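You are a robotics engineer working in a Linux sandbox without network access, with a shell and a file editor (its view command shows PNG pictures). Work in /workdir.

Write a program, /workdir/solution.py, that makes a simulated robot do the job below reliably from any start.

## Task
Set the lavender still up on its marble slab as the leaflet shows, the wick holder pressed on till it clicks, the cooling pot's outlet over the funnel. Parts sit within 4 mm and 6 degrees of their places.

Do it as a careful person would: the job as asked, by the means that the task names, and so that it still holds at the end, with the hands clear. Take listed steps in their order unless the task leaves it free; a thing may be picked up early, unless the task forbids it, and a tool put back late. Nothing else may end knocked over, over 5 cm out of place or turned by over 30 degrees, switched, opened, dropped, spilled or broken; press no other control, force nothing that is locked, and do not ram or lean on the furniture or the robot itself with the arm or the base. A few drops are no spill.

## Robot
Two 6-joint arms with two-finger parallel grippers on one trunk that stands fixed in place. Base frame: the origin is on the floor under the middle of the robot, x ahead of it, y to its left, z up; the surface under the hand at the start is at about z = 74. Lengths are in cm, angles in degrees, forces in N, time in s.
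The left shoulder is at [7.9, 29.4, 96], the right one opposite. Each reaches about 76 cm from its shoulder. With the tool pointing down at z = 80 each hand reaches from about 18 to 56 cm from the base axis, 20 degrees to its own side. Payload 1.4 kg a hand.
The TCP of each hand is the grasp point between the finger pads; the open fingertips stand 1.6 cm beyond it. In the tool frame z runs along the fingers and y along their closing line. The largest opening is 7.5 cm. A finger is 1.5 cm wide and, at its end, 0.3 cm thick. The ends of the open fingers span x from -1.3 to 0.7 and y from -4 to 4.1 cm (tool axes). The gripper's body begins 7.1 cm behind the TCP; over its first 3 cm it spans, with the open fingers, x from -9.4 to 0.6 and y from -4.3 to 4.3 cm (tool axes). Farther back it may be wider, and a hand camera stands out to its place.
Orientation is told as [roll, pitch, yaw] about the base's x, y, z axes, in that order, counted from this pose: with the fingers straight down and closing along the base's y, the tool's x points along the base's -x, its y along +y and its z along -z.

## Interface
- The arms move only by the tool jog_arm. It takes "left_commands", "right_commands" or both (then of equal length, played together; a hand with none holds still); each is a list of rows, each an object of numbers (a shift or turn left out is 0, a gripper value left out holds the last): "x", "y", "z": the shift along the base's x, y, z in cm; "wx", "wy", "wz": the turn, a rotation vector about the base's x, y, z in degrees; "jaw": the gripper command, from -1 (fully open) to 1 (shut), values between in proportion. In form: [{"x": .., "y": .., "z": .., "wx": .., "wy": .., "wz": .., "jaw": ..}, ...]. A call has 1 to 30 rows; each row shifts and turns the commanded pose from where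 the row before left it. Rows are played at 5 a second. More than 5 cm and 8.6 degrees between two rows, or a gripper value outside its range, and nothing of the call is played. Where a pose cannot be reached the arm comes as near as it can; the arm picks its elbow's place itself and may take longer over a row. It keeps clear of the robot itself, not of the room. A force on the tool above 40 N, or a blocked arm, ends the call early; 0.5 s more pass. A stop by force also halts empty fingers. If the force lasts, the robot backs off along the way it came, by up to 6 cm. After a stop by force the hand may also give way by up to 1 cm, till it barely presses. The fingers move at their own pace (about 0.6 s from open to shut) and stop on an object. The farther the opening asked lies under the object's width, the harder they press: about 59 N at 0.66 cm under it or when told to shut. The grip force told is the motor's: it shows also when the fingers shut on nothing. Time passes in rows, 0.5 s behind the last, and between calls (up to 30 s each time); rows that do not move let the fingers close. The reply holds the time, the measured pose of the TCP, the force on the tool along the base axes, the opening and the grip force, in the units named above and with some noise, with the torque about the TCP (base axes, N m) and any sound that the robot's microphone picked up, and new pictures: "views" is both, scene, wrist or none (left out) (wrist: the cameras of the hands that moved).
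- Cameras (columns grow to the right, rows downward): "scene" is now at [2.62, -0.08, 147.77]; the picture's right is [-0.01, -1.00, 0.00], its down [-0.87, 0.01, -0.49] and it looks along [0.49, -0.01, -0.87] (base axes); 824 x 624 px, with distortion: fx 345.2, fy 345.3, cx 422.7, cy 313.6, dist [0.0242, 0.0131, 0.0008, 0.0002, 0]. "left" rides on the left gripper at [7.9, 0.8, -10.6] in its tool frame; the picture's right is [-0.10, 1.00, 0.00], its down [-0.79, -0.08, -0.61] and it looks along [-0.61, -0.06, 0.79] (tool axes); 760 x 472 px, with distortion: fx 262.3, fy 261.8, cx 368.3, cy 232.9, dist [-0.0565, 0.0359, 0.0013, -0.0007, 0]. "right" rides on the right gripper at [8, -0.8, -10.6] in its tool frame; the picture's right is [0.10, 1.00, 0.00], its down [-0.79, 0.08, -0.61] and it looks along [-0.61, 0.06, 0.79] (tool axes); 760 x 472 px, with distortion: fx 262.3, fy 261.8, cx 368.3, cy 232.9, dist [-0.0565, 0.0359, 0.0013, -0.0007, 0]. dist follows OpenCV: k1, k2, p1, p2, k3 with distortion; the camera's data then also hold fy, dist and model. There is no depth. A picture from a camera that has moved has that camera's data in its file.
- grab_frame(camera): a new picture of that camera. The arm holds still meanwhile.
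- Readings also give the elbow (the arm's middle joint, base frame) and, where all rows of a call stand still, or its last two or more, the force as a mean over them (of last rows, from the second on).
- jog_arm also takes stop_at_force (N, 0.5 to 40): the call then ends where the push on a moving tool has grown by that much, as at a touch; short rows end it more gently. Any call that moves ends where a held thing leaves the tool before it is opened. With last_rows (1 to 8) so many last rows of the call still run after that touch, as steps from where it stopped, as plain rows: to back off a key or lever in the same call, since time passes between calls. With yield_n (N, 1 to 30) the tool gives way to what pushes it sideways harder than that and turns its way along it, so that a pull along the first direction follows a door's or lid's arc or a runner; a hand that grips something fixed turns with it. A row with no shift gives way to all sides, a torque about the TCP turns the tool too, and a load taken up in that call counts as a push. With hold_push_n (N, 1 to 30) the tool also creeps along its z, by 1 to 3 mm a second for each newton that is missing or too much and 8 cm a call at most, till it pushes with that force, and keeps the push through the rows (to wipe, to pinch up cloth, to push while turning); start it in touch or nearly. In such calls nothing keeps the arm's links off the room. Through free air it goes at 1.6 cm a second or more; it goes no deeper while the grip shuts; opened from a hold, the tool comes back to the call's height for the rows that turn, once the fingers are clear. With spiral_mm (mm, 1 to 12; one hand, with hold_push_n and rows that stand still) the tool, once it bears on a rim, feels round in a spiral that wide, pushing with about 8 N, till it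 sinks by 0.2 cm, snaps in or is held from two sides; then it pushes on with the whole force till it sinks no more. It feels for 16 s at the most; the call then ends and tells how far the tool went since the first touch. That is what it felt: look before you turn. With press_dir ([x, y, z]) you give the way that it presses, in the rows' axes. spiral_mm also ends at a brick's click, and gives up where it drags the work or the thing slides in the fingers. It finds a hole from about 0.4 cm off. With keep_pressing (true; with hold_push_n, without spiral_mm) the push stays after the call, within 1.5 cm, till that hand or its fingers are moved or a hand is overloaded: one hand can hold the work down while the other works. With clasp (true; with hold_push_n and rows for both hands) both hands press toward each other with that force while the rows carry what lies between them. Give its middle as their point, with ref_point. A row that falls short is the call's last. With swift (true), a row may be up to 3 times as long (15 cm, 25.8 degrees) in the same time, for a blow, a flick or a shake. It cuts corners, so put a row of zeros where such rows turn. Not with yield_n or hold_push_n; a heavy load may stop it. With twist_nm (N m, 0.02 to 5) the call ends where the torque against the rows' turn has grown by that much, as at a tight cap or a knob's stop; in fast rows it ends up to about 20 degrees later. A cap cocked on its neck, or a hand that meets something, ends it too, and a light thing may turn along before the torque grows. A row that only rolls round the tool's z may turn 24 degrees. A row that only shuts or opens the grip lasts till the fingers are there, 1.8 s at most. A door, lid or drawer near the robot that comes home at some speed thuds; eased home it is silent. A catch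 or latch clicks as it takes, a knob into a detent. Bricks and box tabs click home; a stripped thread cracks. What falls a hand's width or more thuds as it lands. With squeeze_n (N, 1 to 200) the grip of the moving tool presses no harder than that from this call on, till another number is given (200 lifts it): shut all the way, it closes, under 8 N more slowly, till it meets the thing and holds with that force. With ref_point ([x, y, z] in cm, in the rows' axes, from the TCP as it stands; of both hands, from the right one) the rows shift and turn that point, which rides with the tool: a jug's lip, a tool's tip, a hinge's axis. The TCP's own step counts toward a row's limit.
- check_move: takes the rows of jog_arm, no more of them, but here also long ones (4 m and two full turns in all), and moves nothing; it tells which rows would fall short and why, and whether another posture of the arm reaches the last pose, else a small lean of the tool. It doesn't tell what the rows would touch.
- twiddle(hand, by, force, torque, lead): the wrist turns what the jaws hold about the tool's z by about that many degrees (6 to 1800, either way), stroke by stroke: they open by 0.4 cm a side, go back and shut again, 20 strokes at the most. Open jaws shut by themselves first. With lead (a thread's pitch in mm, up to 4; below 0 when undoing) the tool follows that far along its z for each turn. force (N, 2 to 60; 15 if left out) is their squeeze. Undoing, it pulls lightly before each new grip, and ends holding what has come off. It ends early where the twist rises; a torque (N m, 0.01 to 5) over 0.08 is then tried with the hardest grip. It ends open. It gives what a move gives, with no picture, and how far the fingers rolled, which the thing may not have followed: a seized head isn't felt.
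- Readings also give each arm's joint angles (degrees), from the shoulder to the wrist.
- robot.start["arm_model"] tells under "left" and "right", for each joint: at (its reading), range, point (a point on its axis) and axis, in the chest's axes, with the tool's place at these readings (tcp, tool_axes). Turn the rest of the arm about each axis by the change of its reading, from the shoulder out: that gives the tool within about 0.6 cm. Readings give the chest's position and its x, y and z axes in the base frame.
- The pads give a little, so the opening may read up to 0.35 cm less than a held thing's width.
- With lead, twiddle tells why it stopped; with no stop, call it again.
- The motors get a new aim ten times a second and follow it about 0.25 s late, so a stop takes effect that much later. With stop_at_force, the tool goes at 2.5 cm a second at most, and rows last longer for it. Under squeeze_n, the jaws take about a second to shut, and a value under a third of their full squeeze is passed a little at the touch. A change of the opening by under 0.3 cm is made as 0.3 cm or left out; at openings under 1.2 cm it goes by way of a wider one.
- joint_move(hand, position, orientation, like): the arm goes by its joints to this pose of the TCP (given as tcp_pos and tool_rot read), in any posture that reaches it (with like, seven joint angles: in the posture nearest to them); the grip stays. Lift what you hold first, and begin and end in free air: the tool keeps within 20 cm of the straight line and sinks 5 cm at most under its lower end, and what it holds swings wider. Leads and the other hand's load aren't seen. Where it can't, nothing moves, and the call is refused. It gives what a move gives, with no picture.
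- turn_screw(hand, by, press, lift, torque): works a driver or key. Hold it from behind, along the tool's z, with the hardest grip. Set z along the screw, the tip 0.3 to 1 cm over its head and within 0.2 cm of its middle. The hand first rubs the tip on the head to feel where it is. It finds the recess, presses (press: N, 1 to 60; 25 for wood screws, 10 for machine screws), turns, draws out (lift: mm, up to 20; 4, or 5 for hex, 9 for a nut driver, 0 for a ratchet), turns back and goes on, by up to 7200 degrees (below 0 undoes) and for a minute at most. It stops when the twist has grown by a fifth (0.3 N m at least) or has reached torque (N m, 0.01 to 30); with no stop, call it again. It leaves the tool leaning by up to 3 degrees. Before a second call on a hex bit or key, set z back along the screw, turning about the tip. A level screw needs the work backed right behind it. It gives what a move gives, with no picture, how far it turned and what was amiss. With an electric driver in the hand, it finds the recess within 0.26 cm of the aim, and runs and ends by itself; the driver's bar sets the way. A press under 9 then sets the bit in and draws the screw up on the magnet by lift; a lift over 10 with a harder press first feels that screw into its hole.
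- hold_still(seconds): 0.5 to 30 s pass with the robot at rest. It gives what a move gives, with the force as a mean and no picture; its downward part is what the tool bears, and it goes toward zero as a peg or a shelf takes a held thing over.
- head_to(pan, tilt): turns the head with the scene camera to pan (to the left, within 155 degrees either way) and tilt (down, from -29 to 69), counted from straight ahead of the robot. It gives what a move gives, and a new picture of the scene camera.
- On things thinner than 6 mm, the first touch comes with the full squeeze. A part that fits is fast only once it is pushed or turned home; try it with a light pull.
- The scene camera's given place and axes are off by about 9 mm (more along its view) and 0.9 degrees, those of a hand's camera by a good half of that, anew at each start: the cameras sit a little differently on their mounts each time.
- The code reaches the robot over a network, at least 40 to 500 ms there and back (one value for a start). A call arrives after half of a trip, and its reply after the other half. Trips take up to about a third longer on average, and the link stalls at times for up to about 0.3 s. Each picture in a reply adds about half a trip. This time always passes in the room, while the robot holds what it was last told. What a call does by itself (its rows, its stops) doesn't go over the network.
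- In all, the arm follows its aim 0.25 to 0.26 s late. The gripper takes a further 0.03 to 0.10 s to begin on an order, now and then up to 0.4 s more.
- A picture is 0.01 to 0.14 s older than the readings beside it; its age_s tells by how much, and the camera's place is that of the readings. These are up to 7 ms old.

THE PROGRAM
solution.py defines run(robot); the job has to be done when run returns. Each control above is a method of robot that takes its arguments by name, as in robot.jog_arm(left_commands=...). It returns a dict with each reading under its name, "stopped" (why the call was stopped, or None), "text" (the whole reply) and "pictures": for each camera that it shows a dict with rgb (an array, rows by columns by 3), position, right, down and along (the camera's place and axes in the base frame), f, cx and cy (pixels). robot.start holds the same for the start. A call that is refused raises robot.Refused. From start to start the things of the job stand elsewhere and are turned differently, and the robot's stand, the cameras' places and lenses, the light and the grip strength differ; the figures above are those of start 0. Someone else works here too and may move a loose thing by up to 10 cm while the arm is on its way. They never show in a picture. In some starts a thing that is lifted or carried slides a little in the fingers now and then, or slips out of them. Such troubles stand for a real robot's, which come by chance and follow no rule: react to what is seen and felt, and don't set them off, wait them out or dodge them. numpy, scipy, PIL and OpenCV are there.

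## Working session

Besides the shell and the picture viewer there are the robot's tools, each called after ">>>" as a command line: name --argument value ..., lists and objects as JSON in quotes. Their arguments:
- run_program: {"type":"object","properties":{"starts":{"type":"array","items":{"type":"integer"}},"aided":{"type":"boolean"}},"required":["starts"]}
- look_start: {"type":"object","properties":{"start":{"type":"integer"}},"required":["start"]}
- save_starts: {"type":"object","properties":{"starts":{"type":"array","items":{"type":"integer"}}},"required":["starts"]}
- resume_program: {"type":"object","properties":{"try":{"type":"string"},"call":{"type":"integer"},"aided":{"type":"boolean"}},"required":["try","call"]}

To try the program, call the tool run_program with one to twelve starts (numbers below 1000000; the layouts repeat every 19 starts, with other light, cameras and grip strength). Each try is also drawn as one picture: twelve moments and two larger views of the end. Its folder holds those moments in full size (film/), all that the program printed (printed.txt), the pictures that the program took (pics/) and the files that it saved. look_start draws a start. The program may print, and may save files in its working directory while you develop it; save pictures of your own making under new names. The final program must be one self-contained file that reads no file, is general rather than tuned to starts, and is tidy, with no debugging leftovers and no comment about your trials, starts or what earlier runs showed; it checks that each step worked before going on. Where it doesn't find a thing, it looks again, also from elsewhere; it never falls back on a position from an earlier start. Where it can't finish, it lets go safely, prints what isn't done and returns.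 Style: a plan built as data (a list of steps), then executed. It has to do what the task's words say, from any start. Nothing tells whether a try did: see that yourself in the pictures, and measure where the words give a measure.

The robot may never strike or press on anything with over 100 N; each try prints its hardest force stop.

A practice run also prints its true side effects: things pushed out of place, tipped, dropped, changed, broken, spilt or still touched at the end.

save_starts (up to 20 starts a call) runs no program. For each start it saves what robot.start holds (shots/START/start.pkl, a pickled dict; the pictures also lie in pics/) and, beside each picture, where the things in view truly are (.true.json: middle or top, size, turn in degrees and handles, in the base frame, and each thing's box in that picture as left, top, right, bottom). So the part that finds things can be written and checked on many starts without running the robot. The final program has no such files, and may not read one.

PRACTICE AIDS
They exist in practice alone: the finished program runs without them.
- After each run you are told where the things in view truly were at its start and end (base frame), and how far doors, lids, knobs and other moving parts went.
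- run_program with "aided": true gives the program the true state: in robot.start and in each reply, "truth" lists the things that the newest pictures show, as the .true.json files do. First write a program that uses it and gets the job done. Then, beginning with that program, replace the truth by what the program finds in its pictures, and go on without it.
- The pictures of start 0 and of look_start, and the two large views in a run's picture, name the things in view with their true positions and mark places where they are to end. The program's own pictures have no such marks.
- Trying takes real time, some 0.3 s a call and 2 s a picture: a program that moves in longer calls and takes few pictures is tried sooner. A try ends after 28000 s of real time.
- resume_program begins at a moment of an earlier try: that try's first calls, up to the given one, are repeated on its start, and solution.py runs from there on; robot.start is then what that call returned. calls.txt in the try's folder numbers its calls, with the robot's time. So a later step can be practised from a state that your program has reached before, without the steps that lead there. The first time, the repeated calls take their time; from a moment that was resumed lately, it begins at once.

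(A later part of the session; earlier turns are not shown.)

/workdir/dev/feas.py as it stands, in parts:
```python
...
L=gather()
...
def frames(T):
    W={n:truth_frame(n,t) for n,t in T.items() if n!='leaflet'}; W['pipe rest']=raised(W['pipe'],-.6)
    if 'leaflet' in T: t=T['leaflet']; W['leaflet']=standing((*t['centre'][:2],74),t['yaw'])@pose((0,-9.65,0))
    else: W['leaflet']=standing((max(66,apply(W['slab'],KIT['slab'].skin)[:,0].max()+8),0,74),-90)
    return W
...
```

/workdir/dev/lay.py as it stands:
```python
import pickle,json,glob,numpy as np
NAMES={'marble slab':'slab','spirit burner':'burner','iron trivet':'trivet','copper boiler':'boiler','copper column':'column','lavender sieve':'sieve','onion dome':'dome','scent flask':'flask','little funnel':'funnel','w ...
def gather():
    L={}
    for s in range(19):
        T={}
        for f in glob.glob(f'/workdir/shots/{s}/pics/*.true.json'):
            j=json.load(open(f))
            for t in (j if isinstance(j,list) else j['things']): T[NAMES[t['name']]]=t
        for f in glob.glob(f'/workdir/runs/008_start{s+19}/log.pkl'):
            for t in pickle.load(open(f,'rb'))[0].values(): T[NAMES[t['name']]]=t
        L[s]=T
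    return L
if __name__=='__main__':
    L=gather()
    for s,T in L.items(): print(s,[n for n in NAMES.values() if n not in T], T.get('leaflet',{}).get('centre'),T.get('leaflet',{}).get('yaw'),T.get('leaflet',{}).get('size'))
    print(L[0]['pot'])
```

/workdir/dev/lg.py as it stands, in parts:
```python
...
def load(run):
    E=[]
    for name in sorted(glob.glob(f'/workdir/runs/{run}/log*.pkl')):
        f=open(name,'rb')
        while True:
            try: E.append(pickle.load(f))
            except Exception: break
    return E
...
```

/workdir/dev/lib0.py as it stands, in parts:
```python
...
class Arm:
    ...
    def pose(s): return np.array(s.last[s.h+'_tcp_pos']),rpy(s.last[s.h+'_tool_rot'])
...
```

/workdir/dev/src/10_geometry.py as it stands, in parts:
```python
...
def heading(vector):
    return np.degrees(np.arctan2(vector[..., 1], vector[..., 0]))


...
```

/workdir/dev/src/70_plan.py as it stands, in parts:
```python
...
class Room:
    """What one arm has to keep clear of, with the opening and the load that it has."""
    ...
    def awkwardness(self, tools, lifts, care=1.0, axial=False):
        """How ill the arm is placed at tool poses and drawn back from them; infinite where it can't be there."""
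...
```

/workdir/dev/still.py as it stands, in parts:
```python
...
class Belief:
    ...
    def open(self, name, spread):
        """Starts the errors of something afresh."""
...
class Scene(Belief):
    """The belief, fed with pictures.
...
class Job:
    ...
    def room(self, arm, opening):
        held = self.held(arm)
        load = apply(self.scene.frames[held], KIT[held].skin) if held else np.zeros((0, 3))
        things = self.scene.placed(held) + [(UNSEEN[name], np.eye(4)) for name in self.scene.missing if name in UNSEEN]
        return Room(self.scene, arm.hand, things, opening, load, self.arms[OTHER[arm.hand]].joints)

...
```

```bash
cd /workdir/dev; cat feas.py fake.py exp9.py logger.py dropper.py; sed -n 30,48p src/20_arm.py
```

```text
from kitfit import *
from lay import gather
from multiprocessing import Pool
import time
L=gather()
for k,F in pickle.load(open('leaf2.pkl','rb')).items():
    if k==4: continue
    if k==5: F=standing((73,-7,74),-84)
    if k==12: F=standing((59,0,74),-88)
    L[k]['leaflet']=dict(centre=apply(F,np.array([0,9.65,0]))[0],yaw=heading(F[:3,0]))
PARK={h:LINKAGES[h].solve(pose([25,48*s,100],aim(40.*s,0.))) for h,s in SIDES.items()}
def frames(T):
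    W={n:truth_frame(n,t) for n,t in T.items() if n!='leaflet'}; W['pipe rest']=raised(W['pipe'],-.6)
    if 'leaflet' in T: t=T['leaflet']; W['leaflet']=standing((*t['centre'][:2],74),t['yaw'])@pose((0,-9.65,0))
    else: W['leaflet']=standing((max(66,apply(W['slab'],KIT['slab'].skin)[:,0].max()+8),0,74),-90)
    return W
def job(s):
    W=frames(L[s]); out=f'{s:2}'; t0=time.time()
    for st in PLAN:
        part=KIT[st.part]; G=W[st.onto]@pose(st.seat); G[:3,:3]=W['slab'][:3,:3]; best=(np.inf,); can=''
        for h in SIDES:
            o='left' if h=='right' else 'right'; c,r=LINKAGES[o].spheres(PARK[o],7.5); other=(c[-13:],r[-13:])
            for g in part.grips:
                P=PITCHES[PITCHES<=g.steepest]; tools=g.tools(AZIMUTHS[None],P[:,None]+0*AZIMUTHS)
                c1=awkwardness(Room(LINKAGES[h],[(KIT[n],F) for n,F in W.items()],other,g.opening),W[st.part]@tools,(0,1.5,4),0)
                c2=awkwardness(Room(LINKAGES[h],[(KIT[n],G if n==st.part else F) for n,F in W.items()],other,g.opening),G@tools,(0,1.5,st.depth+2.5),0)
                c=np.min([c1+np.roll(c2,k,1) for k in range(0,36,max(1,part.period//10))],0)+(P[:,None]/50)**2
                i,j=np.unravel_index(c.argmin(),c.shape)
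                if c[i,j]<best[0]: best=(c[i,j],h,P[i])
                if np.isfinite(c1).any(): can+=h[0]
                if np.isfinite(c2).any(): can+=h[0].upper()
        out+=f' {st.part[:3]}:'+(f'{best[1][0]}{best[2]:.0f}/{best[0]:.1f}' if np.isfinite(best[0]) else 'X'+''.join(sorted(set(can))))
        W[st.part]=G
    return out+f' {time.time()-t0:.0f}s'
if __name__=='__main__':
  with Pool(2) as p:
    for r in p.imap(job,range(19)): print(r,flush=True)
"""offline stand-in: friction model, mocked vision"""
from feas import *
import feas, time, traceback
PIC={k:{a:b for a,b in p.items()} for k,p in pickle.load(open('../shots/0/start.pkl','rb'))['pictures'].items()}
class Fake:
    class Refused(Exception): pass
    def __init__(s,seed):
        s.rng=r=np.random.default_rng(seed); s.W=frames(L[seed%19]); st=pickle.load(open(f'../shots/{seed%19}/start.pkl','rb'))
        s.q={h:np.delete(st[h+'_joint angles'],2) for h in SIDES}; s.cmd={h:LINKAGES[h].tool(s.q[h]) for h in SIDES}; s.off={h:np.clip(r.normal(0,1.8,6),-4,4) for h in SIDES}
        s.mount={h:nudged(MOUNTS[h],r.normal(0,[.3]*3+[.003]*3)) for h in SIDES}; s.w={h:7.5 for h in SIDES}; s.held={h:None for h in SIDES}; s.t=0; s.pics=0; s.calls=0; s.low=(9,''); s.notes=[]; s.drops=list(r.choice([p.part for p in PLAN],int(os.environ.get('DROPS',0)),replace=False))
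        s.head=View(PIC['scene']).eye; s.true_head=nudged(s.head,r.normal(0,[.5]*3+[.008]*3)); s.start=s.reply(SIDES)
    def tool(s,h): return LINKAGES[h].tool(s.q[h]+s.off[h])
    def reply(s,cams=()):
        s.calls+=1; s.t+=.7; R={'stopped':None,'text':'','time':s.t,'pictures':{}}
        for h in SIDES:
            T=LINKAGES[h].tool(s.q[h]); R[h+'_tcp_pos']=T[:3,3].round(2); R[h+'_tool_rot']=Rotation.from_matrix(T[:3,:3]@POINTING_DOWN).as_euler('xyz',degrees=True).round(1); R[h+'_gripper_width']=s.w[h]
            if s.held[h]: s.W[s.held[h][0]]=s.tool(h)@s.held[h][1]
        for c in cams: s.pics+=1; R['pictures'][c]=dict(PIC[c],true=(s.true_head if c=='scene' else s.tool(c)@s.mount[c],dict(s.W),None if c=='scene' else s.tool(c)))
        return R
    def head_to(s,pan,tilt): return s.reply(['scene'])
    def hold_still(s,seconds): return s.reply()
    def joint_move(s,hand,position,orientation,like):
        s.cmd[hand]=pose(position,Rotation.from_euler('xyz',orientation,degrees=True).as_matrix()@POINTING_DOWN); return s.reply()
    def jog_arm(s,left_commands=None,right_commands=None,views=None,hold_push_n=None,**k):
        h='left' if left_commands else 'right'; rows=left_commands or right_commands; assert 1<=len(rows)<=30; lk=LINKAGES[h]; M=lk.weight_moments(s.q[h]); jit=s.rng.normal(0,JITTER); path=[]
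        for r in rows:
            m=np.array([r.get(a,0) for a in ROW_KEYS]); assert norm(m[:3])<=5 and norm(m[3:])<=8.6; s.cmd[h]=nudged(s.cmd[h],m*np.repeat([1,np.pi/180],3)); c=lk.solve(s.cmd[h]); M=lk.weight_moments(c); c=c-SAG_PER_MOMENT*M; band=FRICTION_LAG+LAG_PER_MOMENT*abs(M)+jit; s.t+=.2
            if s.held[h] and np.isfinite(c).all(): c=c-KIT[s.held[h][0]].weight*np.degrees(lk.jacobian(c,apply(s.tool(h)@s.held[h][1],KIT[s.held[h][0]].middle)[0])[2])/100/STIFFNESS
            assert np.isfinite(c).all()
            s.q[h]=np.clip(s.q[h],c-band,c+band); path.append(s.q[h]+s.off[h])
            if 'jaw' in r: s.jaw(h,(1-r['jaw'])*3.75)
            if s.held[h] and s.held[h][0] in s.drops and (s.tool(h)@s.held[h][1])[2,3]>s.W[s.held[h][0]][2,3]+3:
                n=s.held[h][0]; s.drops.remove(n); s.held[h]=None; s.w[h]=0; s.cmd={a:LINKAGES[a].tool(s.q[a]) for a in SIDES}
                if n=='pipe' or s.rng.random()<float(os.environ.get('FALL',.8)):
                    for k in range(500):
                        F=standing(np.r_[apply(s.W[n],KIT[n].mark)[0,:2]+s.rng.normal(0,1.5+k/25,2),74],s.rng.uniform(0,360))@KIT[n].resting(*KIT[n].lying[s.rng.integers(len(KIT[n].lying))])
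                        if all(KIT[m].distance(local(G,apply(F,KIT[n].skin))).min()>0 for m,G in s.W.items() if m!=n): s.W[n]=F; break
                R=s.reply(); R['stopped']='left the tool'; return R
        hd=s.held[h]; sc=S.Scene(); room=Room(sc,h,[(KIT[n],F) for n,F in s.W.items() if not(hd and n==hd[0])],s.w[h],other_posture=s.q[OTHER[h]]); g=room.gaps(np.array(path))[1]
        if g.min()<s.low[0]: s.low=(round(g.min(),2),np.unravel_index(g.argmin(),g.shape)[1].item(),s.now)
        if hold_push_n and hd: s.q[h]=lk.solve(raised(s.tool(h),s.W['burner'][2,3]+2.4-(s.tool(h)@hd[1])[2,3]))-s.off[h]; R=s.reply([h] if views else ()); R['text']='sound: a click'; return R
        return s.reply([h] if views else ())
    def jaw(s,h,w):
        T=s.tool(h); s.t+=.5
        if w<.1 and not s.held[h]:
            for n,F in s.W.items():
                for g in KIT[n].grips:
                    p=local(F,apply(T,PAD+[0,-g.beside,0]))[0]
                    if norm(p[:2])<.6 and abs(p[2]-g.tips-1.1)<.9:
                        rel=np.linalg.inv(T)@F; rel[1,3]-=local(T,apply(F,np.array([0,0,p[2]])))[0,1]+g.beside; s.held[h]=(n,rel); s.w[h]=g.width-.1; return
        if s.held[h]:
            if w<s.w[h]: return
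            n=s.held[h][0]; F=T@s.held[h][1]; s.held[h]=None; z=74; e=None
            for st in PLAN+[PIPE_AT_REST]:
                a=apply(s.W[st.onto],np.array(st.seat))[0]
                if st.part==n and norm(a-F[:3,3])<1.5: z=a[2]; e=F[:3,3]-a
            if e is None or norm(e[:2])>.2 or abs(e[2])>.3: s.notes.append(f'{n}:{e if e is None else e.round(2)}')
            s.W[n]=standing((*F[:2,3],z),heading(F[:3,0])) if lean(F)<20 else raised(F,74-apply(F,KIT[n].skin)[:,2].min())
        s.w[h]=w
    now=''
class MockView(View):
    def __init__(s,p):
        s.true=p.get('true'); s.rgb=p['rgb']; s.dist=np.array(p['dist'],float); s.focal=np.array([p['f'],p['fy']]); s.centre=np.array([p['cx'],p['cy']])
        s.eye=pose(p['position'],Rotation.from_matrix(np.array([p['right'],p['down'],p['along']]).T).as_matrix()); s.tones=np.ones((472,760,1),np.float32); s.free=np.pad(np.ones(np.subtract(s.rgb.shape[:2],6),np.uint8),3)
def mock_fit(view,part,expected,spread,others=()):
    eye,W,tool=view.true; F=tool if part is Fingers else W[next(n for n in KIT if KIT[n] is part)]; F=view.eye@np.linalg.inv(eye)@F
    if part is not Fingers and not part.period: F=F@standing((0,0,0),heading(local(F,expected[:3,1][None]+F[:3,3])[0])-90)
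    o=Outline(view,part,expected,others)
    if not o.enough: return None
    J=o.drawn(expected)[2]; info=(J.T*o.weights*.5)@J; K=np.linalg.inv(spread+np.diag(np.repeat([.02,.002],3)**2)); z=motion_between(expected,F)
    d=np.linalg.solve(info+K,info@z+J.T@(np.sqrt(o.weights*.5)*np.random.normal(0,.7,len(J)))); su=d@K@d
    return Fit(nudged(expected,d),info,K@d,.55 if su<40 else .1,su,o)
def mock_survey(view,names,known):
    eye,W,_=view.true; out={}
    for n in names:
        F=W[n]
        if lean(F)>10 or F[2,3]>74.8: continue
        m=apply(F,KIT[n].mark); p=view.pixels(apply(view.eye@np.linalg.inv(eye),m)); out[n]=pose(view.meeting(p,m[0,2])[0]-m[0])@F
    return out
def seen_at(view,n):
    eye,W,_=view.true; return view.eye@np.linalg.inv(eye)@W[n]
def mock_spots(view,name,last,things):
    m=apply(view.true[1][name],KIT[name].mark)[0]; return [m+np.random.normal(0,1,3)*LEVEL]
def mock_recognise(views,name,spot,things,hunches):
    F=seen_at(views[-1],name)
    return (.9,nudged(F,np.random.normal(0,[.15]*3+[.02]*3))) if norm(apply(F,KIT[name].mark)[0,:2]-spot[:2])<6.5 else (.3,None)
S.likely_spots=mock_spots; S.recognise=mock_recognise
def mock_push(a,posture,forces,point): a.bear(-forces[-1],point); a.clicked|=max(forces)>10
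S.Arm.push=mock_push
S.View=MockView; S.fit=mock_fit; S.survey=mock_survey; S.fin_scores=lambda v,n,f,o:np.eye(KIT[n].period//2)[0]*.3; S.Scene.presence=lambda s,n,f:f.quality
def one(seed):
    R=Fake(seed); t0=time.time(); out=[]; nt=S.next_transfer
    def spy(scene,step,*a,**k):
        R.now=step.part; t=nt(scene,step,*a,**k); t and out.append(f'{step.part[:2]}{"" if t.step==step else "_" if t.step.lie else "*"}{t.hand[0]}{np.degrees(np.arccos(-t.tool[2,2])):.0f}'+(f'({t.cost:.0f})' if t.cost>3.5 else '')); return t
    S.next_transfer=spy; S.print=lambda *a:out.append('['+' '.join(map(str,a))+']')
    place=S.Job.place; sd=S.Job.set_down; sheds=list(R.rng.choice([p.part for p in PLAN],int(os.environ.get('SHEDS',0)),replace=False))
    def place2(job,arm):
        if job.held(arm) in sheds: sheds.remove(job.held(arm)); job.carry(arm); raise Trouble('practice')
        place(job,arm)
    S.Job.place=place2; S.Job.set_down=S.Job.shed if sheds else sd
    try: S.run(R)
    except Exception: out.append(traceback.format_exc())
    S.next_transfer=nt; S.Job.place=place; S.Job.set_down=sd
    return f'{seed} '+' '.join(out)+f' | sim {R.t:.0f} calls {R.calls} pics {R.pics} cpu {time.time()-t0:.0f} low {R.low} {R.notes}'
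if __name__=='__main__':
    with Pool(2) as p:
        for r in p.imap(one,[int(a) for a in sys.argv[1:]]): print(r,flush=True)
"""the real plan with drops put in"""
import os,re,logger
from dropper import Dropper
DROPS={52:['thermometer'],57:['burner','column'],58:['trivet','funnel'],59:['thermometer','wick holder']}
def run(robot):
    k=int(re.search(r'start(\d+)',os.getcwd())[1]); D=Dropper(k); todo=list(DROPS.get(k,[])); logger.CAP=620
    def want(st):
        if st['step'] in todo: todo.remove(st['step']); return True
    D.want=want; logger.run(robot,hook=D)
"""dev wrapper: runs still.run and logs"""
import sys,os,time,pickle,copy,traceback,cv2,numpy as np
import still as S
from lay import NAMES
CAP=520
def run(robot,main=None,hook=None):
    t0=time.time(); fs=[open('log00.pkl','wb')]; st={'truth':{}, 'n':0,'step':'','pic':None}
    def put(*e):
        if fs[-1].tell()>30e6: fs.append(open(f'log{len(fs):02}.pkl','wb'))
        pickle.dump(e,fs[-1]); fs[-1].flush()
    def truth(r):
        T={NAMES[t['name']]:t for t in r.get('truth',None) or [] if t['name'] in NAMES}; st['truth']=T; return T
    class Spy:
        Refused=robot.Refused; start=robot.start
        def __getattr__(s,name):
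            def call(**k):
                if st['n']>CAP: raise RuntimeError('call cap')
                r=hook(robot,name,k,stack(),st) if hook else getattr(robot,name)(**k); st['n']+=1; st['time']=r.get('time')
                put('call',st['n'],st['step'],name,k,{a:b for a,b in r.items() if a not in('pictures','truth')},truth(r) if r.get('pictures') else None,time.time()-t0,sys._getframe(1).f_code.co_name,stack()); return r
            return call
    def stack(): return '/'.join(x.name for x in traceback.extract_stack() if x.filename.endswith('still.py') and x.name not in('run','jog','follow','play'))
    view,see,nt=S.Scene.view,S.Scene.see,S.next_transfer
    def view2(s,camera,picture): st['pic']=picture; return view(s,camera,picture)
    def see2(s,v,camera,main=None,mishap=None):
        before=pickle.dumps(s); fits=see(s,v,camera,main,mishap); doubts={main:mishap} if main else None; p=dict(st['pic']); p['rgb']=cv2.imencode('.png',p['rgb'])[1]
        put('see',st['n'],st['step'],camera,p,before,doubts,{n:(x.quality,x.surprise,x.outline.share) for n,x in fits.items()},{n:s.frame(n) for n in list(s.frames)+list(S.SIDES)},st['truth'],stack()); return fits
    def nt2(scene,step,*a,**k):
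        st['step']=step.part; t=nt(scene,step,*a,**k); t and put('plan',st['n'],step.part,t); return t
    S.Scene.view,S.Scene.see,S.next_transfer=view2,see2,nt2
    fo=S.Arm.follow
    def fo2(a,postures,**k):
        q0,l0,lag=a.joints,a.load,a.lag; fo(a,postures,**k); put('follow',st['n'],st['step'],dict(h=a.hand,q0=q0,goal=postures[-1],q=a.joints,cmd=a.command,sense=a.sense,load0=l0,load=a.load,give=a.give(a.joints),lag=lag,stack=stack()))
    S.Arm.follow=fo2
    def pr(*a): put('print',st['n'],st['step'],' '.join(map(str,a))); print(f'[{st["n"]}]',*a)
    S.print=pr
    try: main(Spy(),st,put) if main else S.run(Spy())
    except Exception: print(traceback.format_exc())
    print('calls',st['n'],'sim',st.get('time'),'real',round(time.time()-t0))
"""practice: lets the held part fall at a chosen moment, as a slip does"""
import numpy as np, still as S
class Dropper:
    def __init__(s,seed): s.rng=np.random.default_rng(seed); s.left=None; s.want=lambda st:False; s.count=0
    def __call__(s,robot,name,k,stack,st):
        h='left' if 'left_commands' in k else 'right'; rows=k.get(h+'_commands')
        if name=='jog_arm' and s.left is not None and ('pick/glide' in stack or 'carry/go' in stack):
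            if s.left<len(rows):
                n=max(s.left,1); rows=[dict(r) for r in rows[:n+2]]; rows[n-1]['jaw']=S.jaw_for(min(s.width+0.7,7.5)); s.left=None; s.count+=1
                robot.jog_arm(**{h+'_commands':rows}); r=robot.jog_arm(**{h+'_commands':[{'jaw':1.0}]})
                r=dict(robot.joint_move(hand=h,position=list(map(float,r[h+'_tcp_pos'])),orientation=list(map(float,r[h+'_tool_rot'])),like=list(map(float,r[h+'_joint angles']))))
                r['stopped']='the held thing left the tool (practice)'; return r
            s.left-=len(rows)
        r=getattr(robot,name)(**k)
        if 'squeeze_n' in k and 'pick' in stack:
            s.left=None
            if s.want(st): s.left=int(s.rng.integers(5,19)); s.width=r[h+'_gripper_width']
        return r
    for z in (1.65, 1.05, 0.3, -0.5, -1.4, -2.4, -3.5, -4.7, -6.0):
        radius = np.interp(z, (-6.0, -4.1, -1.3, 1.5), (1.5, 1.05, 0.42, 0.17))
        front, back = 0.7 - radius, np.interp(z, (-6.5, 0.4, 1.6), (-8.3, -1.5, -0.4)) + radius
        count = int((front - back) / max(0.6, 1.5 * radius)) + 2
        rows += [(x, radius, z, radius) for x in np.linspace(front, back, count)]
    return np.array(rows)


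class Linkage:
    """The nominal kinematics of one arm, and spheres that fill its links."""

    def __init__(self, hand):
        self.side = side = SIDES[hand]
        self.base = np.array([6, 30 * side, 96.0])
        self.pivots = self.base + [(0, 0, 0), (2, 0, 0), (2, 0, 26.4), (26.5, 0, 32.4), (33.9, 0, 32.4), (33.9, 0, 32.4)]
        self.axes = np.array([(0, 0, -side), (0, 1, 0), (0, 1, 0), (0, 1, 0), (0, 0, side), (-side, 0, 0)], float)
        self.tip = pose(self.base + (50.53, 0, 28), np.array([[0, 0, 1], [0, 1, 0], [-1, 0, 0.0]]))
        self.limbs = [(1, [(2, 0, z, 5) for z in (8, 14, 20)] + [(2, 0, 26.4, 6.5)]),
                      (2, [(x, 0, 32.4, 4.2) for x in (4, 9, 14, 18, 22, 26.5)]),
```

```bash
cd /workdir/dev; export OMP_NUM_THREADS=1 OPENBLAS_NUM_THREADS=1; cat > a1.py <<'E'
from feas import *
W=frames(L[10])
for n,F in W.items(): print(n,F[:3,3].round(1),round(heading(F[:3,0])))
for st in PLAN[:-1]:
    G=W[st.onto]@pose(st.seat); G[:3,:3]=W['slab'][:3,:3]; W[st.part]=G
sc=S.Scene()
for drop in ((),('pipe rest',)):
  print('without',drop)
  for g in KIT['thermometer'].grips:
    for bite in (2.0,0.45,0.0):
        g2=replace(g,bite=bite); room=Room(sc,'right',[(KIT[n],F) for n,F in W.items() if n not in drop],g2.opening)
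        c=room.awkwardness(W['thermometer']@g2.tools,(0,1.5,4.5),0.3)
        P=PITCHES[PITCHES==PITCHES.clip(*g.pitches)]; ok=np.argwhere(np.isfinite(c))
        T=(W['thermometer']@g2.tools)
        print(g.tips,g.meagre,bite,len(ok),sorted([(round(c[i,j],1),P[i],round(heading(T[i,j][:3,2]))) for i,j in ok])[:5])
E
python a1.py 2>&1 | sed 's/np.float64//g'
```

```text
slab [ 46.1 -13.7  74. ] -87
burner [43.3 40.5 74. ] -68
trivet [44.1 14.3 74. ] 82
boiler [56.3 14.7 74. ] -88
column [67.9 27.1 74. ] 163
sieve [33.  22.7 74. ] 168
dome [55.5 26.1 74. ] 91
flask [ 42.3 -37.6  74. ] -73
funnel [ 50.5 -37.7  74. ] -24
pedestal [ 33.2 -23.1  74. ] -175
pot [ 60.8 -19.8  74. ] 68
coil [ 36.3 -53.1  74. ] -56
pipe [ 63.5 -36.2  74.6] -90
thermometer [ 76.6 -38.8  74. ] 100
wick holder [61.1  0.  74. ] -10
pipe rest [ 63.5 -36.2  74. ] -90
leaflet [71.5 -6.9 74. ] -90
without ()
0.7 False 2.0 0 []
0.7 False 0.45 0 []
0.7 False 0.0 0 []
1.45 True 2.0 1 [((12.5), (59.5), -30)]
1.45 True 0.45 2 [((10.0), (58.0), -30), ((11.5), (59.5), -30)]
1.45 True 0.0 4 [((7.8), (58.0), -30), ((10.5), (59.5), -30), ((10.9), (52.0), -5), ((13.4), (59.5), -35)]
1.8 True 2.0 2 [((9.1), (59.5), -30), ((13.1), (54.0), -5)]
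1.8 True 0.45 4 [((8.2), (59.5), -30), ((8.8), (58.0), -30), ((10.9), (54.0), -5), ((11.8), (54.0), 0)]
1.8 True 0.0 10 [((6.5), (58.0), -30), ((7.1), (59.5), -30), ((9.3), (54.0), -5), ((9.6), (54.0), 0), ((10.0), (59.5), -35)]
without ('pipe rest',)
0.7 False 2.0 9 [((9.3), (55.0), -5), ((9.4), (55.0), -10), ((9.4), (56.0), -10), ((9.4), (56.0), -5), ((9.9), (56.0), 0)]
0.7 False 0.45 18 [((6.9), (55.0), -10), ((6.9), (55.0), -5), ((7.0), (54.0), -5), ((7.1), (54.0), -10), ((7.2), (55.0), 0)]
0.7 False 0.0 25 [((5.5), (54.0), -5), ((5.6), (54.0), -10), ((5.9), (54.0), 0), ((5.9), (55.0), -5), ((6.0), (54.0), -15)]
1.45 True 2.0 31 [((5.3), (56.0), -10), ((5.3), (56.0), -5), ((5.6), (56.0), 0), ((5.7), (56.0), -15), ((5.9), (55.0), -10)]
1.45 True 0.45 38 [((4.8), (56.0), -10), ((4.8), (56.0), -5), ((5.0), (55.0), -10), ((5.0), (55.0), -5), ((5.0), (56.0), 0)]
1.45 True 0.0 47 [((4.0), (55.0), -5), ((4.1), (55.0), -10), ((4.1), (56.0), -10), ((4.1), (56.0), -5), ((4.3), (54.0), -5)]
1.8 True 2.0 30 [((4.7), (56.0), -5), ((4.7), (58.0), -5), ((4.8), (56.0), -10), ((4.8), (58.0), -10), ((4.9), (58.0), 0)]
1.8 True 0.45 38 [((4.2), (56.0), -10), ((4.2), (56.0), -5), ((4.5), (56.0), -15), ((4.5), (56.0), 0), ((4.5), (58.0), -10)]
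1.8 True 0.0 46 [((3.6), (55.0), -5), ((3.6), (56.0), -10), ((3.6), (56.0), -5), ((3.7), (55.0), -10), ((3.7), (56.0), 0)]
```

```bash
cd /workdir/dev; export OMP_NUM_THREADS=1 OPENBLAS_NUM_THREADS=1; cat ../runs/036_start29/printed.txt | tail -20; cat ../runs/036_start59/printed.txt | tail -30; cat ../runs/036_start58/printed.txt | tail; cat ../runs/036_start52/printed.txt | tail -12
```

```text
[278] Trouble with the thermometer: no arm can take the thermometer to its place.
[281] Trouble with the thermometer: no arm can take the thermometer to its place.
[284] Trouble with the thermometer: no arm can take the thermometer to its place.
[289] Trouble with the thermometer: no arm can take the thermometer to its place.
[294] Trouble with the thermometer: no arm can take the thermometer to its place.
[299] Trouble with the thermometer: no arm can take the thermometer to its place.
[304] Trouble with the thermometer: no arm can take the thermometer to its place.
[309] Trouble with the thermometer: no arm can take the thermometer to its place.
[314] Trouble with the thermometer: no arm can take the thermometer to its place.
[319] Trouble with the thermometer: no arm can take the thermometer to its place.
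[324] Trouble with the thermometer: no arm can take the thermometer to its place.
[329] Trouble with the thermometer: no arm can take the thermometer to its place.
[329] Stopped: the thermometer does not get to its place.
[331] Not done: thermometer onto pipe.
calls 331 sim 821.5 real 2967
[48] Trouble with the wick holder: the held thing left the tool (practice).
[59] Trouble with the wick holder: the wick holder is not where it should be.
[68] Trouble with the wick holder: no arm can take the wick holder to its place.
[77] Trouble with the wick holder: the wick holder stands elsewhere than it seemed.
[84] Trouble with the wick holder: the fingers did not close on the wick holder as they should.
[93] Trouble with the wick holder: no arm can take the wick holder to its place.
[100] Trouble with the wick holder: no arm can take the wick holder to its place.
[107] Trouble with the wick holder: no arm can take the wick holder to its place.
[114] Trouble with the wick holder: no arm can take the wick holder to its place.
[129] Trouble with the wick holder: the wick holder stands elsewhere than it seemed.
[133] Trouble with the wick holder: the wick holder stands elsewhere than it seemed.
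[141] Trouble with the wick holder: the fingers did not close on the wick holder as they should.
[141] Stopped: the wick holder does not get to its place.
[145] Not done: wick holder onto burner, trivet onto slab, boiler onto trivet, column onto boiler, sieve onto column, dome onto column, flask onto slab, funnel onto flask, pedestal onto slab, pot onto pedestal, coil onto pot, pipe onto dome, thermometer onto pipe.
calls 145 sim 679.2 real 2054
[73] Trouble with the trivet: the held thing left the tool (practice).
[202] Trouble with the funnel: the held thing left the tool (practice).
[327] Trouble with the thermometer: the thermometer is not where it should be.
[391] Trouble with the thermometer: the thermometer does not go into its seat.
[425] Trouble with the thermometer: the thermometer is not where it should be.
[451] The still is set up.
calls 451 sim 1181.3 real 4558
[130] Trouble with the sieve: the sieve is not where it should be.
[295] Trouble with the thermometer: the held thing left the tool (practice).
[304] Trouble with the thermometer: the thermometer stands elsewhere than it seemed.
[308] Trouble with the thermometer: the thermometer stands elsewhere than it seemed.
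[313] Trouble with the thermometer: the thermometer is not where it should be.
[320] Trouble with the thermometer: no arm can take the thermometer to its place.
[327] Trouble with the thermometer: the thermometer stands elsewhere than it seemed.
[332] Trouble with the thermometer: the thermometer stands elsewhere than it seemed.
[370] The still is set up.
calls 370 sim 1196.5 real 4453
```

```bash
cd /workdir; ls shots/10 shots/10/pics; python -c "
import json
d=json.load(open('shots/10/pics/000_scene.true.json'))
for t in (d if isinstance(d,list) else d.get('things',d)): print(t)
" | cut -c1-260; grep -ril "rest" runs/*/printed.txt | head; ls runs/036_start29 runs/036_start29/film
```

```text
shots/10:
pics
start.pkl

shots/10/pics:
000_left.json
000_left.png
000_left.true.json
000_right.json
000_right.png
000_right.true.json
000_scene.json
000_scene.png
000_scene.true.json
{'name': 'marble slab', 'centre': [46.1, -13.7, 75.0], 'size': [31.0, 13.6, 2.0], 'yaw': -87.0, 'tilt': 0, 'foot_top_z': [74.0, 76.0], 'box': [377, 249, 527, 326]}
{'name': 'spirit burner', 'centre': [43.3, 40.5, 75.6], 'size': [4.4, 4.4, 3.2], 'yaw': -68.0, 'tilt': 0, 'foot_top_z': [74.0, 77.2], 'box': [181, 318, 208, 341]}
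{'name': 'iron trivet', 'centre': [44.1, 14.3, 76.9], 'size': [8.5, 8.5, 5.8], 'yaw': 82.0, 'tilt': 0, 'foot_top_z': [74.0, 79.8], 'box': [297, 281, 344, 329]}
{'name': 'copper boiler', 'centre': [56.3, 14.7, 77.7], 'size': [10.0, 10.0, 7.4], 'yaw': -88.0, 'tilt': 0, 'foot_top_z': [74.0, 81.4], 'box': [295, 235, 342, 280]}
{'name': 'copper column', 'centre': [67.9, 27.1, 76.8], 'size': [5.8, 5.8, 5.7], 'yaw': 163.0, 'tilt': 0, 'foot_top_z': [74.0, 79.7], 'box': [246, 207, 279, 240]}
{'name': 'lavender sieve', 'centre': [33.0, 22.7, 77.0], 'size': [4.8, 4.8, 6.0], 'yaw': 168.0, 'tilt': 0, 'foot_top_z': [74.0, 80.0], 'box': [267, 349, 296, 377]}
{'name': 'onion dome', 'centre': [55.5, 26.1, 77.3], 'size': [6.9, 6.7, 6.6], 'yaw': 91.0, 'tilt': 0, 'foot_top_z': [74.0, 80.6], 'box': [250, 253, 283, 284]}
{'name': 'scent flask', 'centre': [42.3, -37.6, 76.5], 'size': [4.2, 4.2, 5.0], 'yaw': -73.0, 'tilt': 0, 'foot_top_z': [74.0, 79.0], 'box': [550, 273, 572, 296]}
{'name': 'little funnel', 'centre': [50.5, -37.7, 75.4], 'size': [3.6, 3.4, 2.9], 'yaw': -24.0, 'tilt': 0, 'foot_top_z': [74.0, 76.9], 'box': [543, 244, 560, 260]}
{'name': 'walnut pedestal', 'centre': [33.2, -23.1, 77.5], 'size': [5.6, 5.6, 7.0], 'yaw': -175.0, 'tilt': 0, 'foot_top_z': [74.0, 81.0], 'box': [493, 306, 527, 346]}
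{'name': 'cooling pot', 'centre': [61.5, -18.0, 77.7], 'size': [11.0, 7.1, 7.5], 'yaw': 68.0, 'tilt': 0, 'foot_top_z': [74.0, 81.5], 'box': [434, 200, 484, 243]}
{'name': 'cooling coil', 'centre': [36.3, -53.1, 79.2], 'size': [6.0, 6.0, 10.5], 'yaw': -56.0, 'tilt': 0, 'foot_top_z': [74.0, 84.5], 'box': [623, 271, 671, 315]}
{'name': 'swan neck pipe', 'centre': [63.5, -43.0, 79.4], 'size': [15.6, 2.1, 9.5], 'yaw': -90.0, 'tilt': 0, 'foot_top_z': [74.6, 84.1], 'box': [530, 183, 590, 209]}
{'name': 'still thermometer', 'centre': [76.6, -38.8, 75.1], 'size': [3.0, 3.0, 2.3], 'yaw': 100.0, 'tilt': 0, 'foot_top_z': [74.0, 76.3], 'box': [518, 167, 532, 179]}
{'name': 'wick holder', 'centre': [61.1, 0.0, 74.9], 'size': [2.1, 2.1, 1.9], 'yaw': -10.0, 'tilt': 0, 'foot_top_z': [74.0, 75.9], 'box': [378, 235, 387, 245]}
{'name': 'pipe holder', 'centre': [61.0, -43.0, 77.2], 'size': [18.0, 9.0, 6.5], 'yaw': -90.0, 'tilt': 0, 'foot_top_z': [74.0, 80.5], 'box': [517, 194, 602, 240]}
runs/036_start29:
calls.txt
film.png
printed.txt
solution.pyls: cannot access 'runs/036_start29/film': No such file or directory
```

View /workdir/shots/10/pics/000_scene.png

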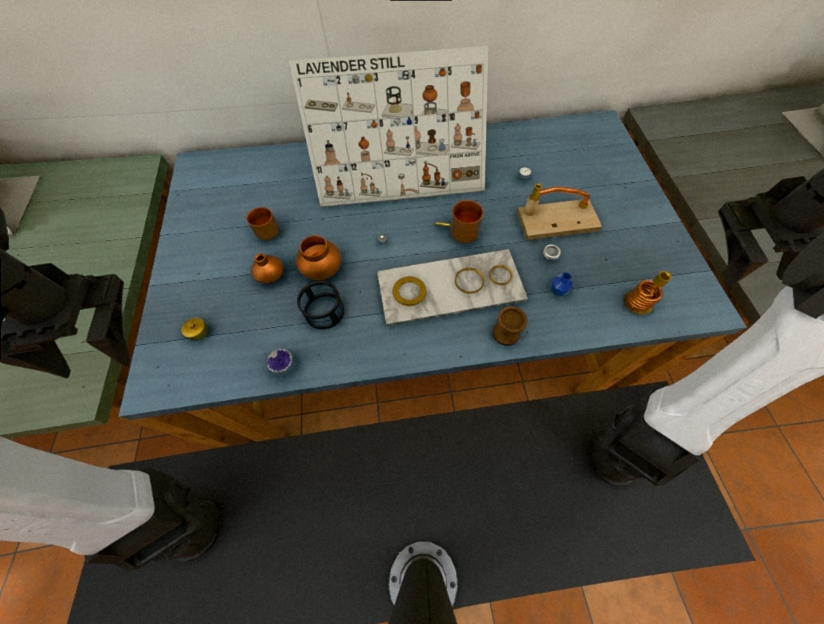

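```bash
cd /workdir/dev; export OMP_NUM_THREADS=1 OPENBLAS_NUM_THREADS=1; time python fake.py $(seq 0 18) 29 48 67 86 105 2>&1 | cut -c1-330; cat exp8.py; cat lay.py | head -20
```

```text
Still running in the background as job /tmp/bash_jobs.1000/55b1adbe3b48 (pid 1852).
```

```bash
J=/tmp/bash_jobs.1000/55b1adbe3b48; ls $J; cat $J/rc; cat $J/stdout $J/stderr; ps aux | grep -c fake.py
```

```text
pid
stderr
stdout
waiter
4cat: /tmp/bash_jobs.1000/55b1adbe3b48/rc: No such file or directory
```

```bash
cd /workdir/dev; export OMP_NUM_THREADS=1 OPENBLAS_NUM_THREADS=1; cat ed.py build.sh; grep -n "LARGE\|^def first\|^first\|ROUGHLY =\|RECOGNISED" src/*.py | head -20; cat exp8.py; head -12 lay.py; cat /tmp/bash_jobs.1000/55b1adbe3b48/stdout | head -30
```

```text
def sub(p,*pairs):
    p='/workdir/dev/src/'+p; s=open(p).read()
    for a,b in pairs:
        assert s.count(a)==1,(p,a,s.count(a)); s=s.replace(a,b)
    open(p,'w').write(s)
#!/bin/bash
cd /workdir/dev; cat src/*.py > still.py
src/40_sight.py:139:def first(row):
src/45_find.py:5:LARGE = ("slab", "leaflet", "pipe rest")
src/45_find.py:77:    return range(0, period or 1, 20 if name in LARGE else period // 3 or 1)
src/45_find.py:125:    for name in LARGE:
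src/45_find.py:130:    share_out([name for name in names if name not in (*LARGE, "pipe")])
src/47_fallen.py:6:ROUGHLY = spreads(0.4, 8)
src/47_fallen.py:9:RECOGNISED = 0.58
src/80_job.py:167:            if score > RECOGNISED:
src/80_job.py:182:                if name not in LARGE and (self.losses[name] > 1 or name in self.scene.missing):
import still as S, numpy as np, json, time, pickle, re
from still import *
def cands():
    r=np.random.default_rng(1); out=[]; lk=LINKAGES['left']
    while len(out)<70:
        A=aim(r.uniform(-180,180),r.choice([0,0,15,15,25,35,50,70])*1.); y=r.uniform(-8,50); z=r.choice([76,76,76,79,83,90]); w=r.choice([4.,7.5])
        T=pose(np.c_[np.arange(40,8,-.5),np.full(64,y),np.full(64,z)],A); q=lk.solve(T); ok=joint_room(q)>1
        if not ok[:8].any(): continue
        c,rad=lk.spheres(np.nan_to_num(q),w); n=len(rad)-lk.limb_count
        g=(TRUNK.distance(c[:,:n].reshape(-1,3)).reshape(64,n)-rad[:n]).min(1)
        k=np.argmax(g<5)
        if g.min()>0 or g[0]<5 or not ok[k:k+9].all(): continue
        out.append((T[k],w))
    return out
def run(robot):
    t0=time.time(); res=[]
    def jm(h,T):
        q=LINKAGES[h].solve(T); r=robot.joint_move(hand=h,position=T[:3,3].tolist(),orientation=Rotation.from_matrix(T[:3,:3]@POINTING_DOWN).as_euler('xyz',degrees=True).tolist(),like=np.insert(q,2,0).tolist()); return r
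    jm('right',LINKAGES['right'].tool(PARKED['right'])); H=pose((32,25,100),aim(0.,0.)); jm('left',H); lk=LINKAGES['left']
    for w in (7.5,4.):
        robot.jog_arm(left_commands=[{'jaw':jaw_for(w)}])
        for T,ww in cands():
            if ww!=w: continue
            P=lk.tool(np.linspace(lk.solve(H),lk.solve(T),5)); rows=[dict(zip(ROW_KEYS,map(float,motion_between(a,b)*np.repeat([1,180/np.pi],3)))) for a,b in zip(P,P[1:])]
            t=robot.check_move(left_commands=rows+[{'x':-.5}]*22)['text']; res.append((T,w,t))
    pickle.dump(res,open('probe.pkl','wb')); print(time.time()-t0)
if __name__=='__main__': print(len(cands()))
import pickle,json,glob,numpy as np
NAMES={'marble slab':'slab','spirit burner':'burner','iron trivet':'trivet','copper boiler':'boiler','copper column':'column','lavender sieve':'sieve','onion dome':'dome','scent flask':'flask','little funnel':'funnel','walnut pedestal':'pedestal','cooling pot':'pot','cooling coil':'coil','swan neck pipe':'pipe','still thermometer':'thermometer','wick holder':'wick holder','pipe holder':'pipe rest','leaflet':'leaflet'}
def gather():
    L={}
    for s in range(19):
        T={}
        for f in glob.glob(f'/workdir/shots/{s}/pics/*.true.json'):
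            j=json.load(open(f))
            for t in (j if isinstance(j,list) else j['things']): T[NAMES[t['name']]]=t
        for f in glob.glob(f'/workdir/runs/008_start{s+19}/log.pkl'):
            for t in pickle.load(open(f,'rb'))[0].values(): T[NAMES[t['name']]]=t
        L[s]=T
0 bul15 wil15 trl15 bol25 col25 sil35 dol35 flr15 fur15 per35 por25 cor35 pir58 thr42 [The still is set up.] | sim 464 calls 247 pics 110 cpu 89 low (np.float64(0.04), 39, 'pipe') ['column:[-0.29  0.07 -0.11]', 'dome:[0.23 0.16 0.1 ]', 'flask:[-0.21 -0.21 -0.26]', 'pedestal:[-0.01 -0.25 -0.15]', 'coil:[-0.26 -0.14 -0.2 ]', 'pipe
1 bul35 wil25 trl25 bol35 col35 sil42 dol47 flr15 fur25 per25 por25 cor35 pi*r47 pir54(4) thr50 [The still is set up.] | sim 511 calls 272 pics 117 cpu 114 low (np.float64(-0.25), 0, 'burner') ['burner:[-0.21  0.13 -0.24]', 'trivet:[-0.3   0.24 -0.01]', 'flask:[0.18 0.16 0.2 ]', 'pedestal:[ 0.05 -0.2  -0.15]', 'pipe:[-0.08 -0.22
2 bul35 bul15 wil15 trl15 bol25 col25 sil35 dol42 flr25 fur52(9) per35 po*r15 por35 cor47 pil70(4) thl42 [The still is set up.] | sim 548 calls 290 pics 124 cpu 127 low (np.float64(-0.06), 39, 'pipe') ['burner:[-0.35  0.29 -0.22]', 'wick holder:[-0.08  0.22 -0.03]', 'boiler:[-0.28  0.11  0.03]', 'flask:[-0.2  -0.19 -0.34]', 'pot
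3 bul35 wil15 trl15 bol25 col25 sil35 dol35 flr47 fur47 per35 por42 cor47 pir50 thr42 [The still is set up.] | sim 492 calls 261 pics 110 cpu 88 low (np.float64(0.07), 39, 'pipe') ['boiler:[-0.05  0.23 -0.23]', 'flask:[-0.22 -0.12 -0.  ]', 'pedestal:[-0.38 -0.17 -0.34]']
4 bul15 wil15 trl15 bol25 col35 sil25 dol35 flr15 fur15 per25 por0 cor25 pir47 thr42 [The still is set up.] | sim 484 calls 260 pics 110 cpu 97 low (np.float64(-0.19), 39, 'pipe') ['boiler:[-0.23  0.17 -0.18]', 'sieve:[-0.09  0.22 -0.13]', 'flask:[-0.18 -0.14 -0.2 ]', 'funnel:[-0.26 -0.05  0.16]', 'pipe:[-0.1  -0.28 -0.25]']
5 bur15 wir35 trr15 bor42 co*l15 cor50 sir25 do*l42 dor58 flr42 fur25 per25 po*r42 pol42 cor75(4) pi*r35 pir42 thr35 [The still is set up.] | sim 623 calls 317 pics 138 cpu 142 low (np.float64(0.19), 39, 'burner') ['boiler:[-0.27  0.07 -0.08]', 'column:None', 'dome:None', 'pot:None', 'pot:[-0.13  0.2   0.11]', 'pipe:[-0.34  0.02
6 bul42 wil42 trl42 bol47 col54 sil52 dol55 flr15 fur47(4) per25 por25 cor35 pi*r52(4) pir56(4) thr47 [The still is set up.] | sim 525 calls 276 pics 117 cpu 133 low (np.float64(0.19), 39, 'wick holder') ['column:[ 0.01  0.15 -0.33]', 'funnel:[-0.19 -0.09 -0.19]', 'pedestal:[0.12 0.17 0.08]', 'pot:[-0.2  -0.08  0.11]', 'coil:[-0
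7 bul15 wil15 trl15 bol25 col35 sil35 dol35 flr15 fur25 per15 por15 cor35 pir47 thr42 [The still is set up.] | sim 464 calls 245 pics 110 cpu 100 low (np.float64(-0.05), 39, 'pipe') ['wick holder:[-0.17  0.12 -0.02]', 'boiler:[-0.16  0.21  0.01]', 'pedestal:[-0.19 -0.14 -0.19]', 'pipe:[ 0.05 -0.26 -0.05]']
8 bul35 wil25 trl15 bol15 col35 sil25 dol35 flr15 fur35 pel35 por25 cor25 pil55 thr47(5) [The still is set up.] | sim 515 calls 271 pics 110 cpu 104 low (np.float64(-0.09), 39, 'wick holder') ['trivet:[-0.33  0.2  -0.19]', 'boiler:[-0.24  0.09 -0.09]', 'flask:[ 0.05 -0.22  0.  ]', 'funnel:[-0.29 -0.07 -0.21]', 'pipe:[-0.09 -0.18
9 bur35 wir35 trl42 bol47 col47 sir47 dol55 flr15 fur0 per25 por25 cor42 pir55(4) thr47 [The still is set up.] | sim 490 calls 255 pics 110 cpu 108 low (np.float64(0.07), 0, 'burner') ['wick holder:[-0.14 -0.02  0.34]', 'column:[-0.21  0.16  0.12]', 'funnel:[-0.23 -0.12  0.11]']
10 bul25 wil42 trl25 bol35 col47 sir42 dol42 flr15 fur15 per15 po*r50(5) por50 cor35 pir47 thr60(12) [The still is set up.] | sim 509 calls 270 pics 117 cpu 108 low (np.float64(-0.32), 39, 'pipe') ['trivet:[-0.23  0.22 -0.2 ]', 'flask:[-0.28 -0.05  0.14]', 'pot:None', 'pot:[-0.23 -0.1  -0.23]', 'pipe:[-0.3  -0.38 -0.39]']
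11 bul35 wil35 trl35 bol42 col42 sil47 dol50 flr15 fur15 per25 por25 cor50 pir54(4) thr47 [The still is set up.] | sim 483 calls 257 pics 110 cpu 112 low (np.float64(0.2), 0, 'burner') ['sieve:[-0.22  0.03 -0.18]', 'flask:[-0.2  -0.09 -0.16]', 'pedestal:[-0.35 -0.23 -0.15]', 'pipe:[-0.39 -0.14 -0.24]']
12 bul15 wil15 trl15 bol15 col25 sil25 dol35 flr25 fur25 per0 por25 cor25 pir47 thr42 [The still is set up.] | sim 477 calls 254 pics 110 cpu 114 low (np.float64(0.03), 39, 'pipe') ['burner:[ 0.26 -0.18  0.19]', 'wick holder:[-0.24  0.21 -0.17]', 'sieve:[-0.32  0.25 -0.22]', 'pedestal:[-0.17 -0
```

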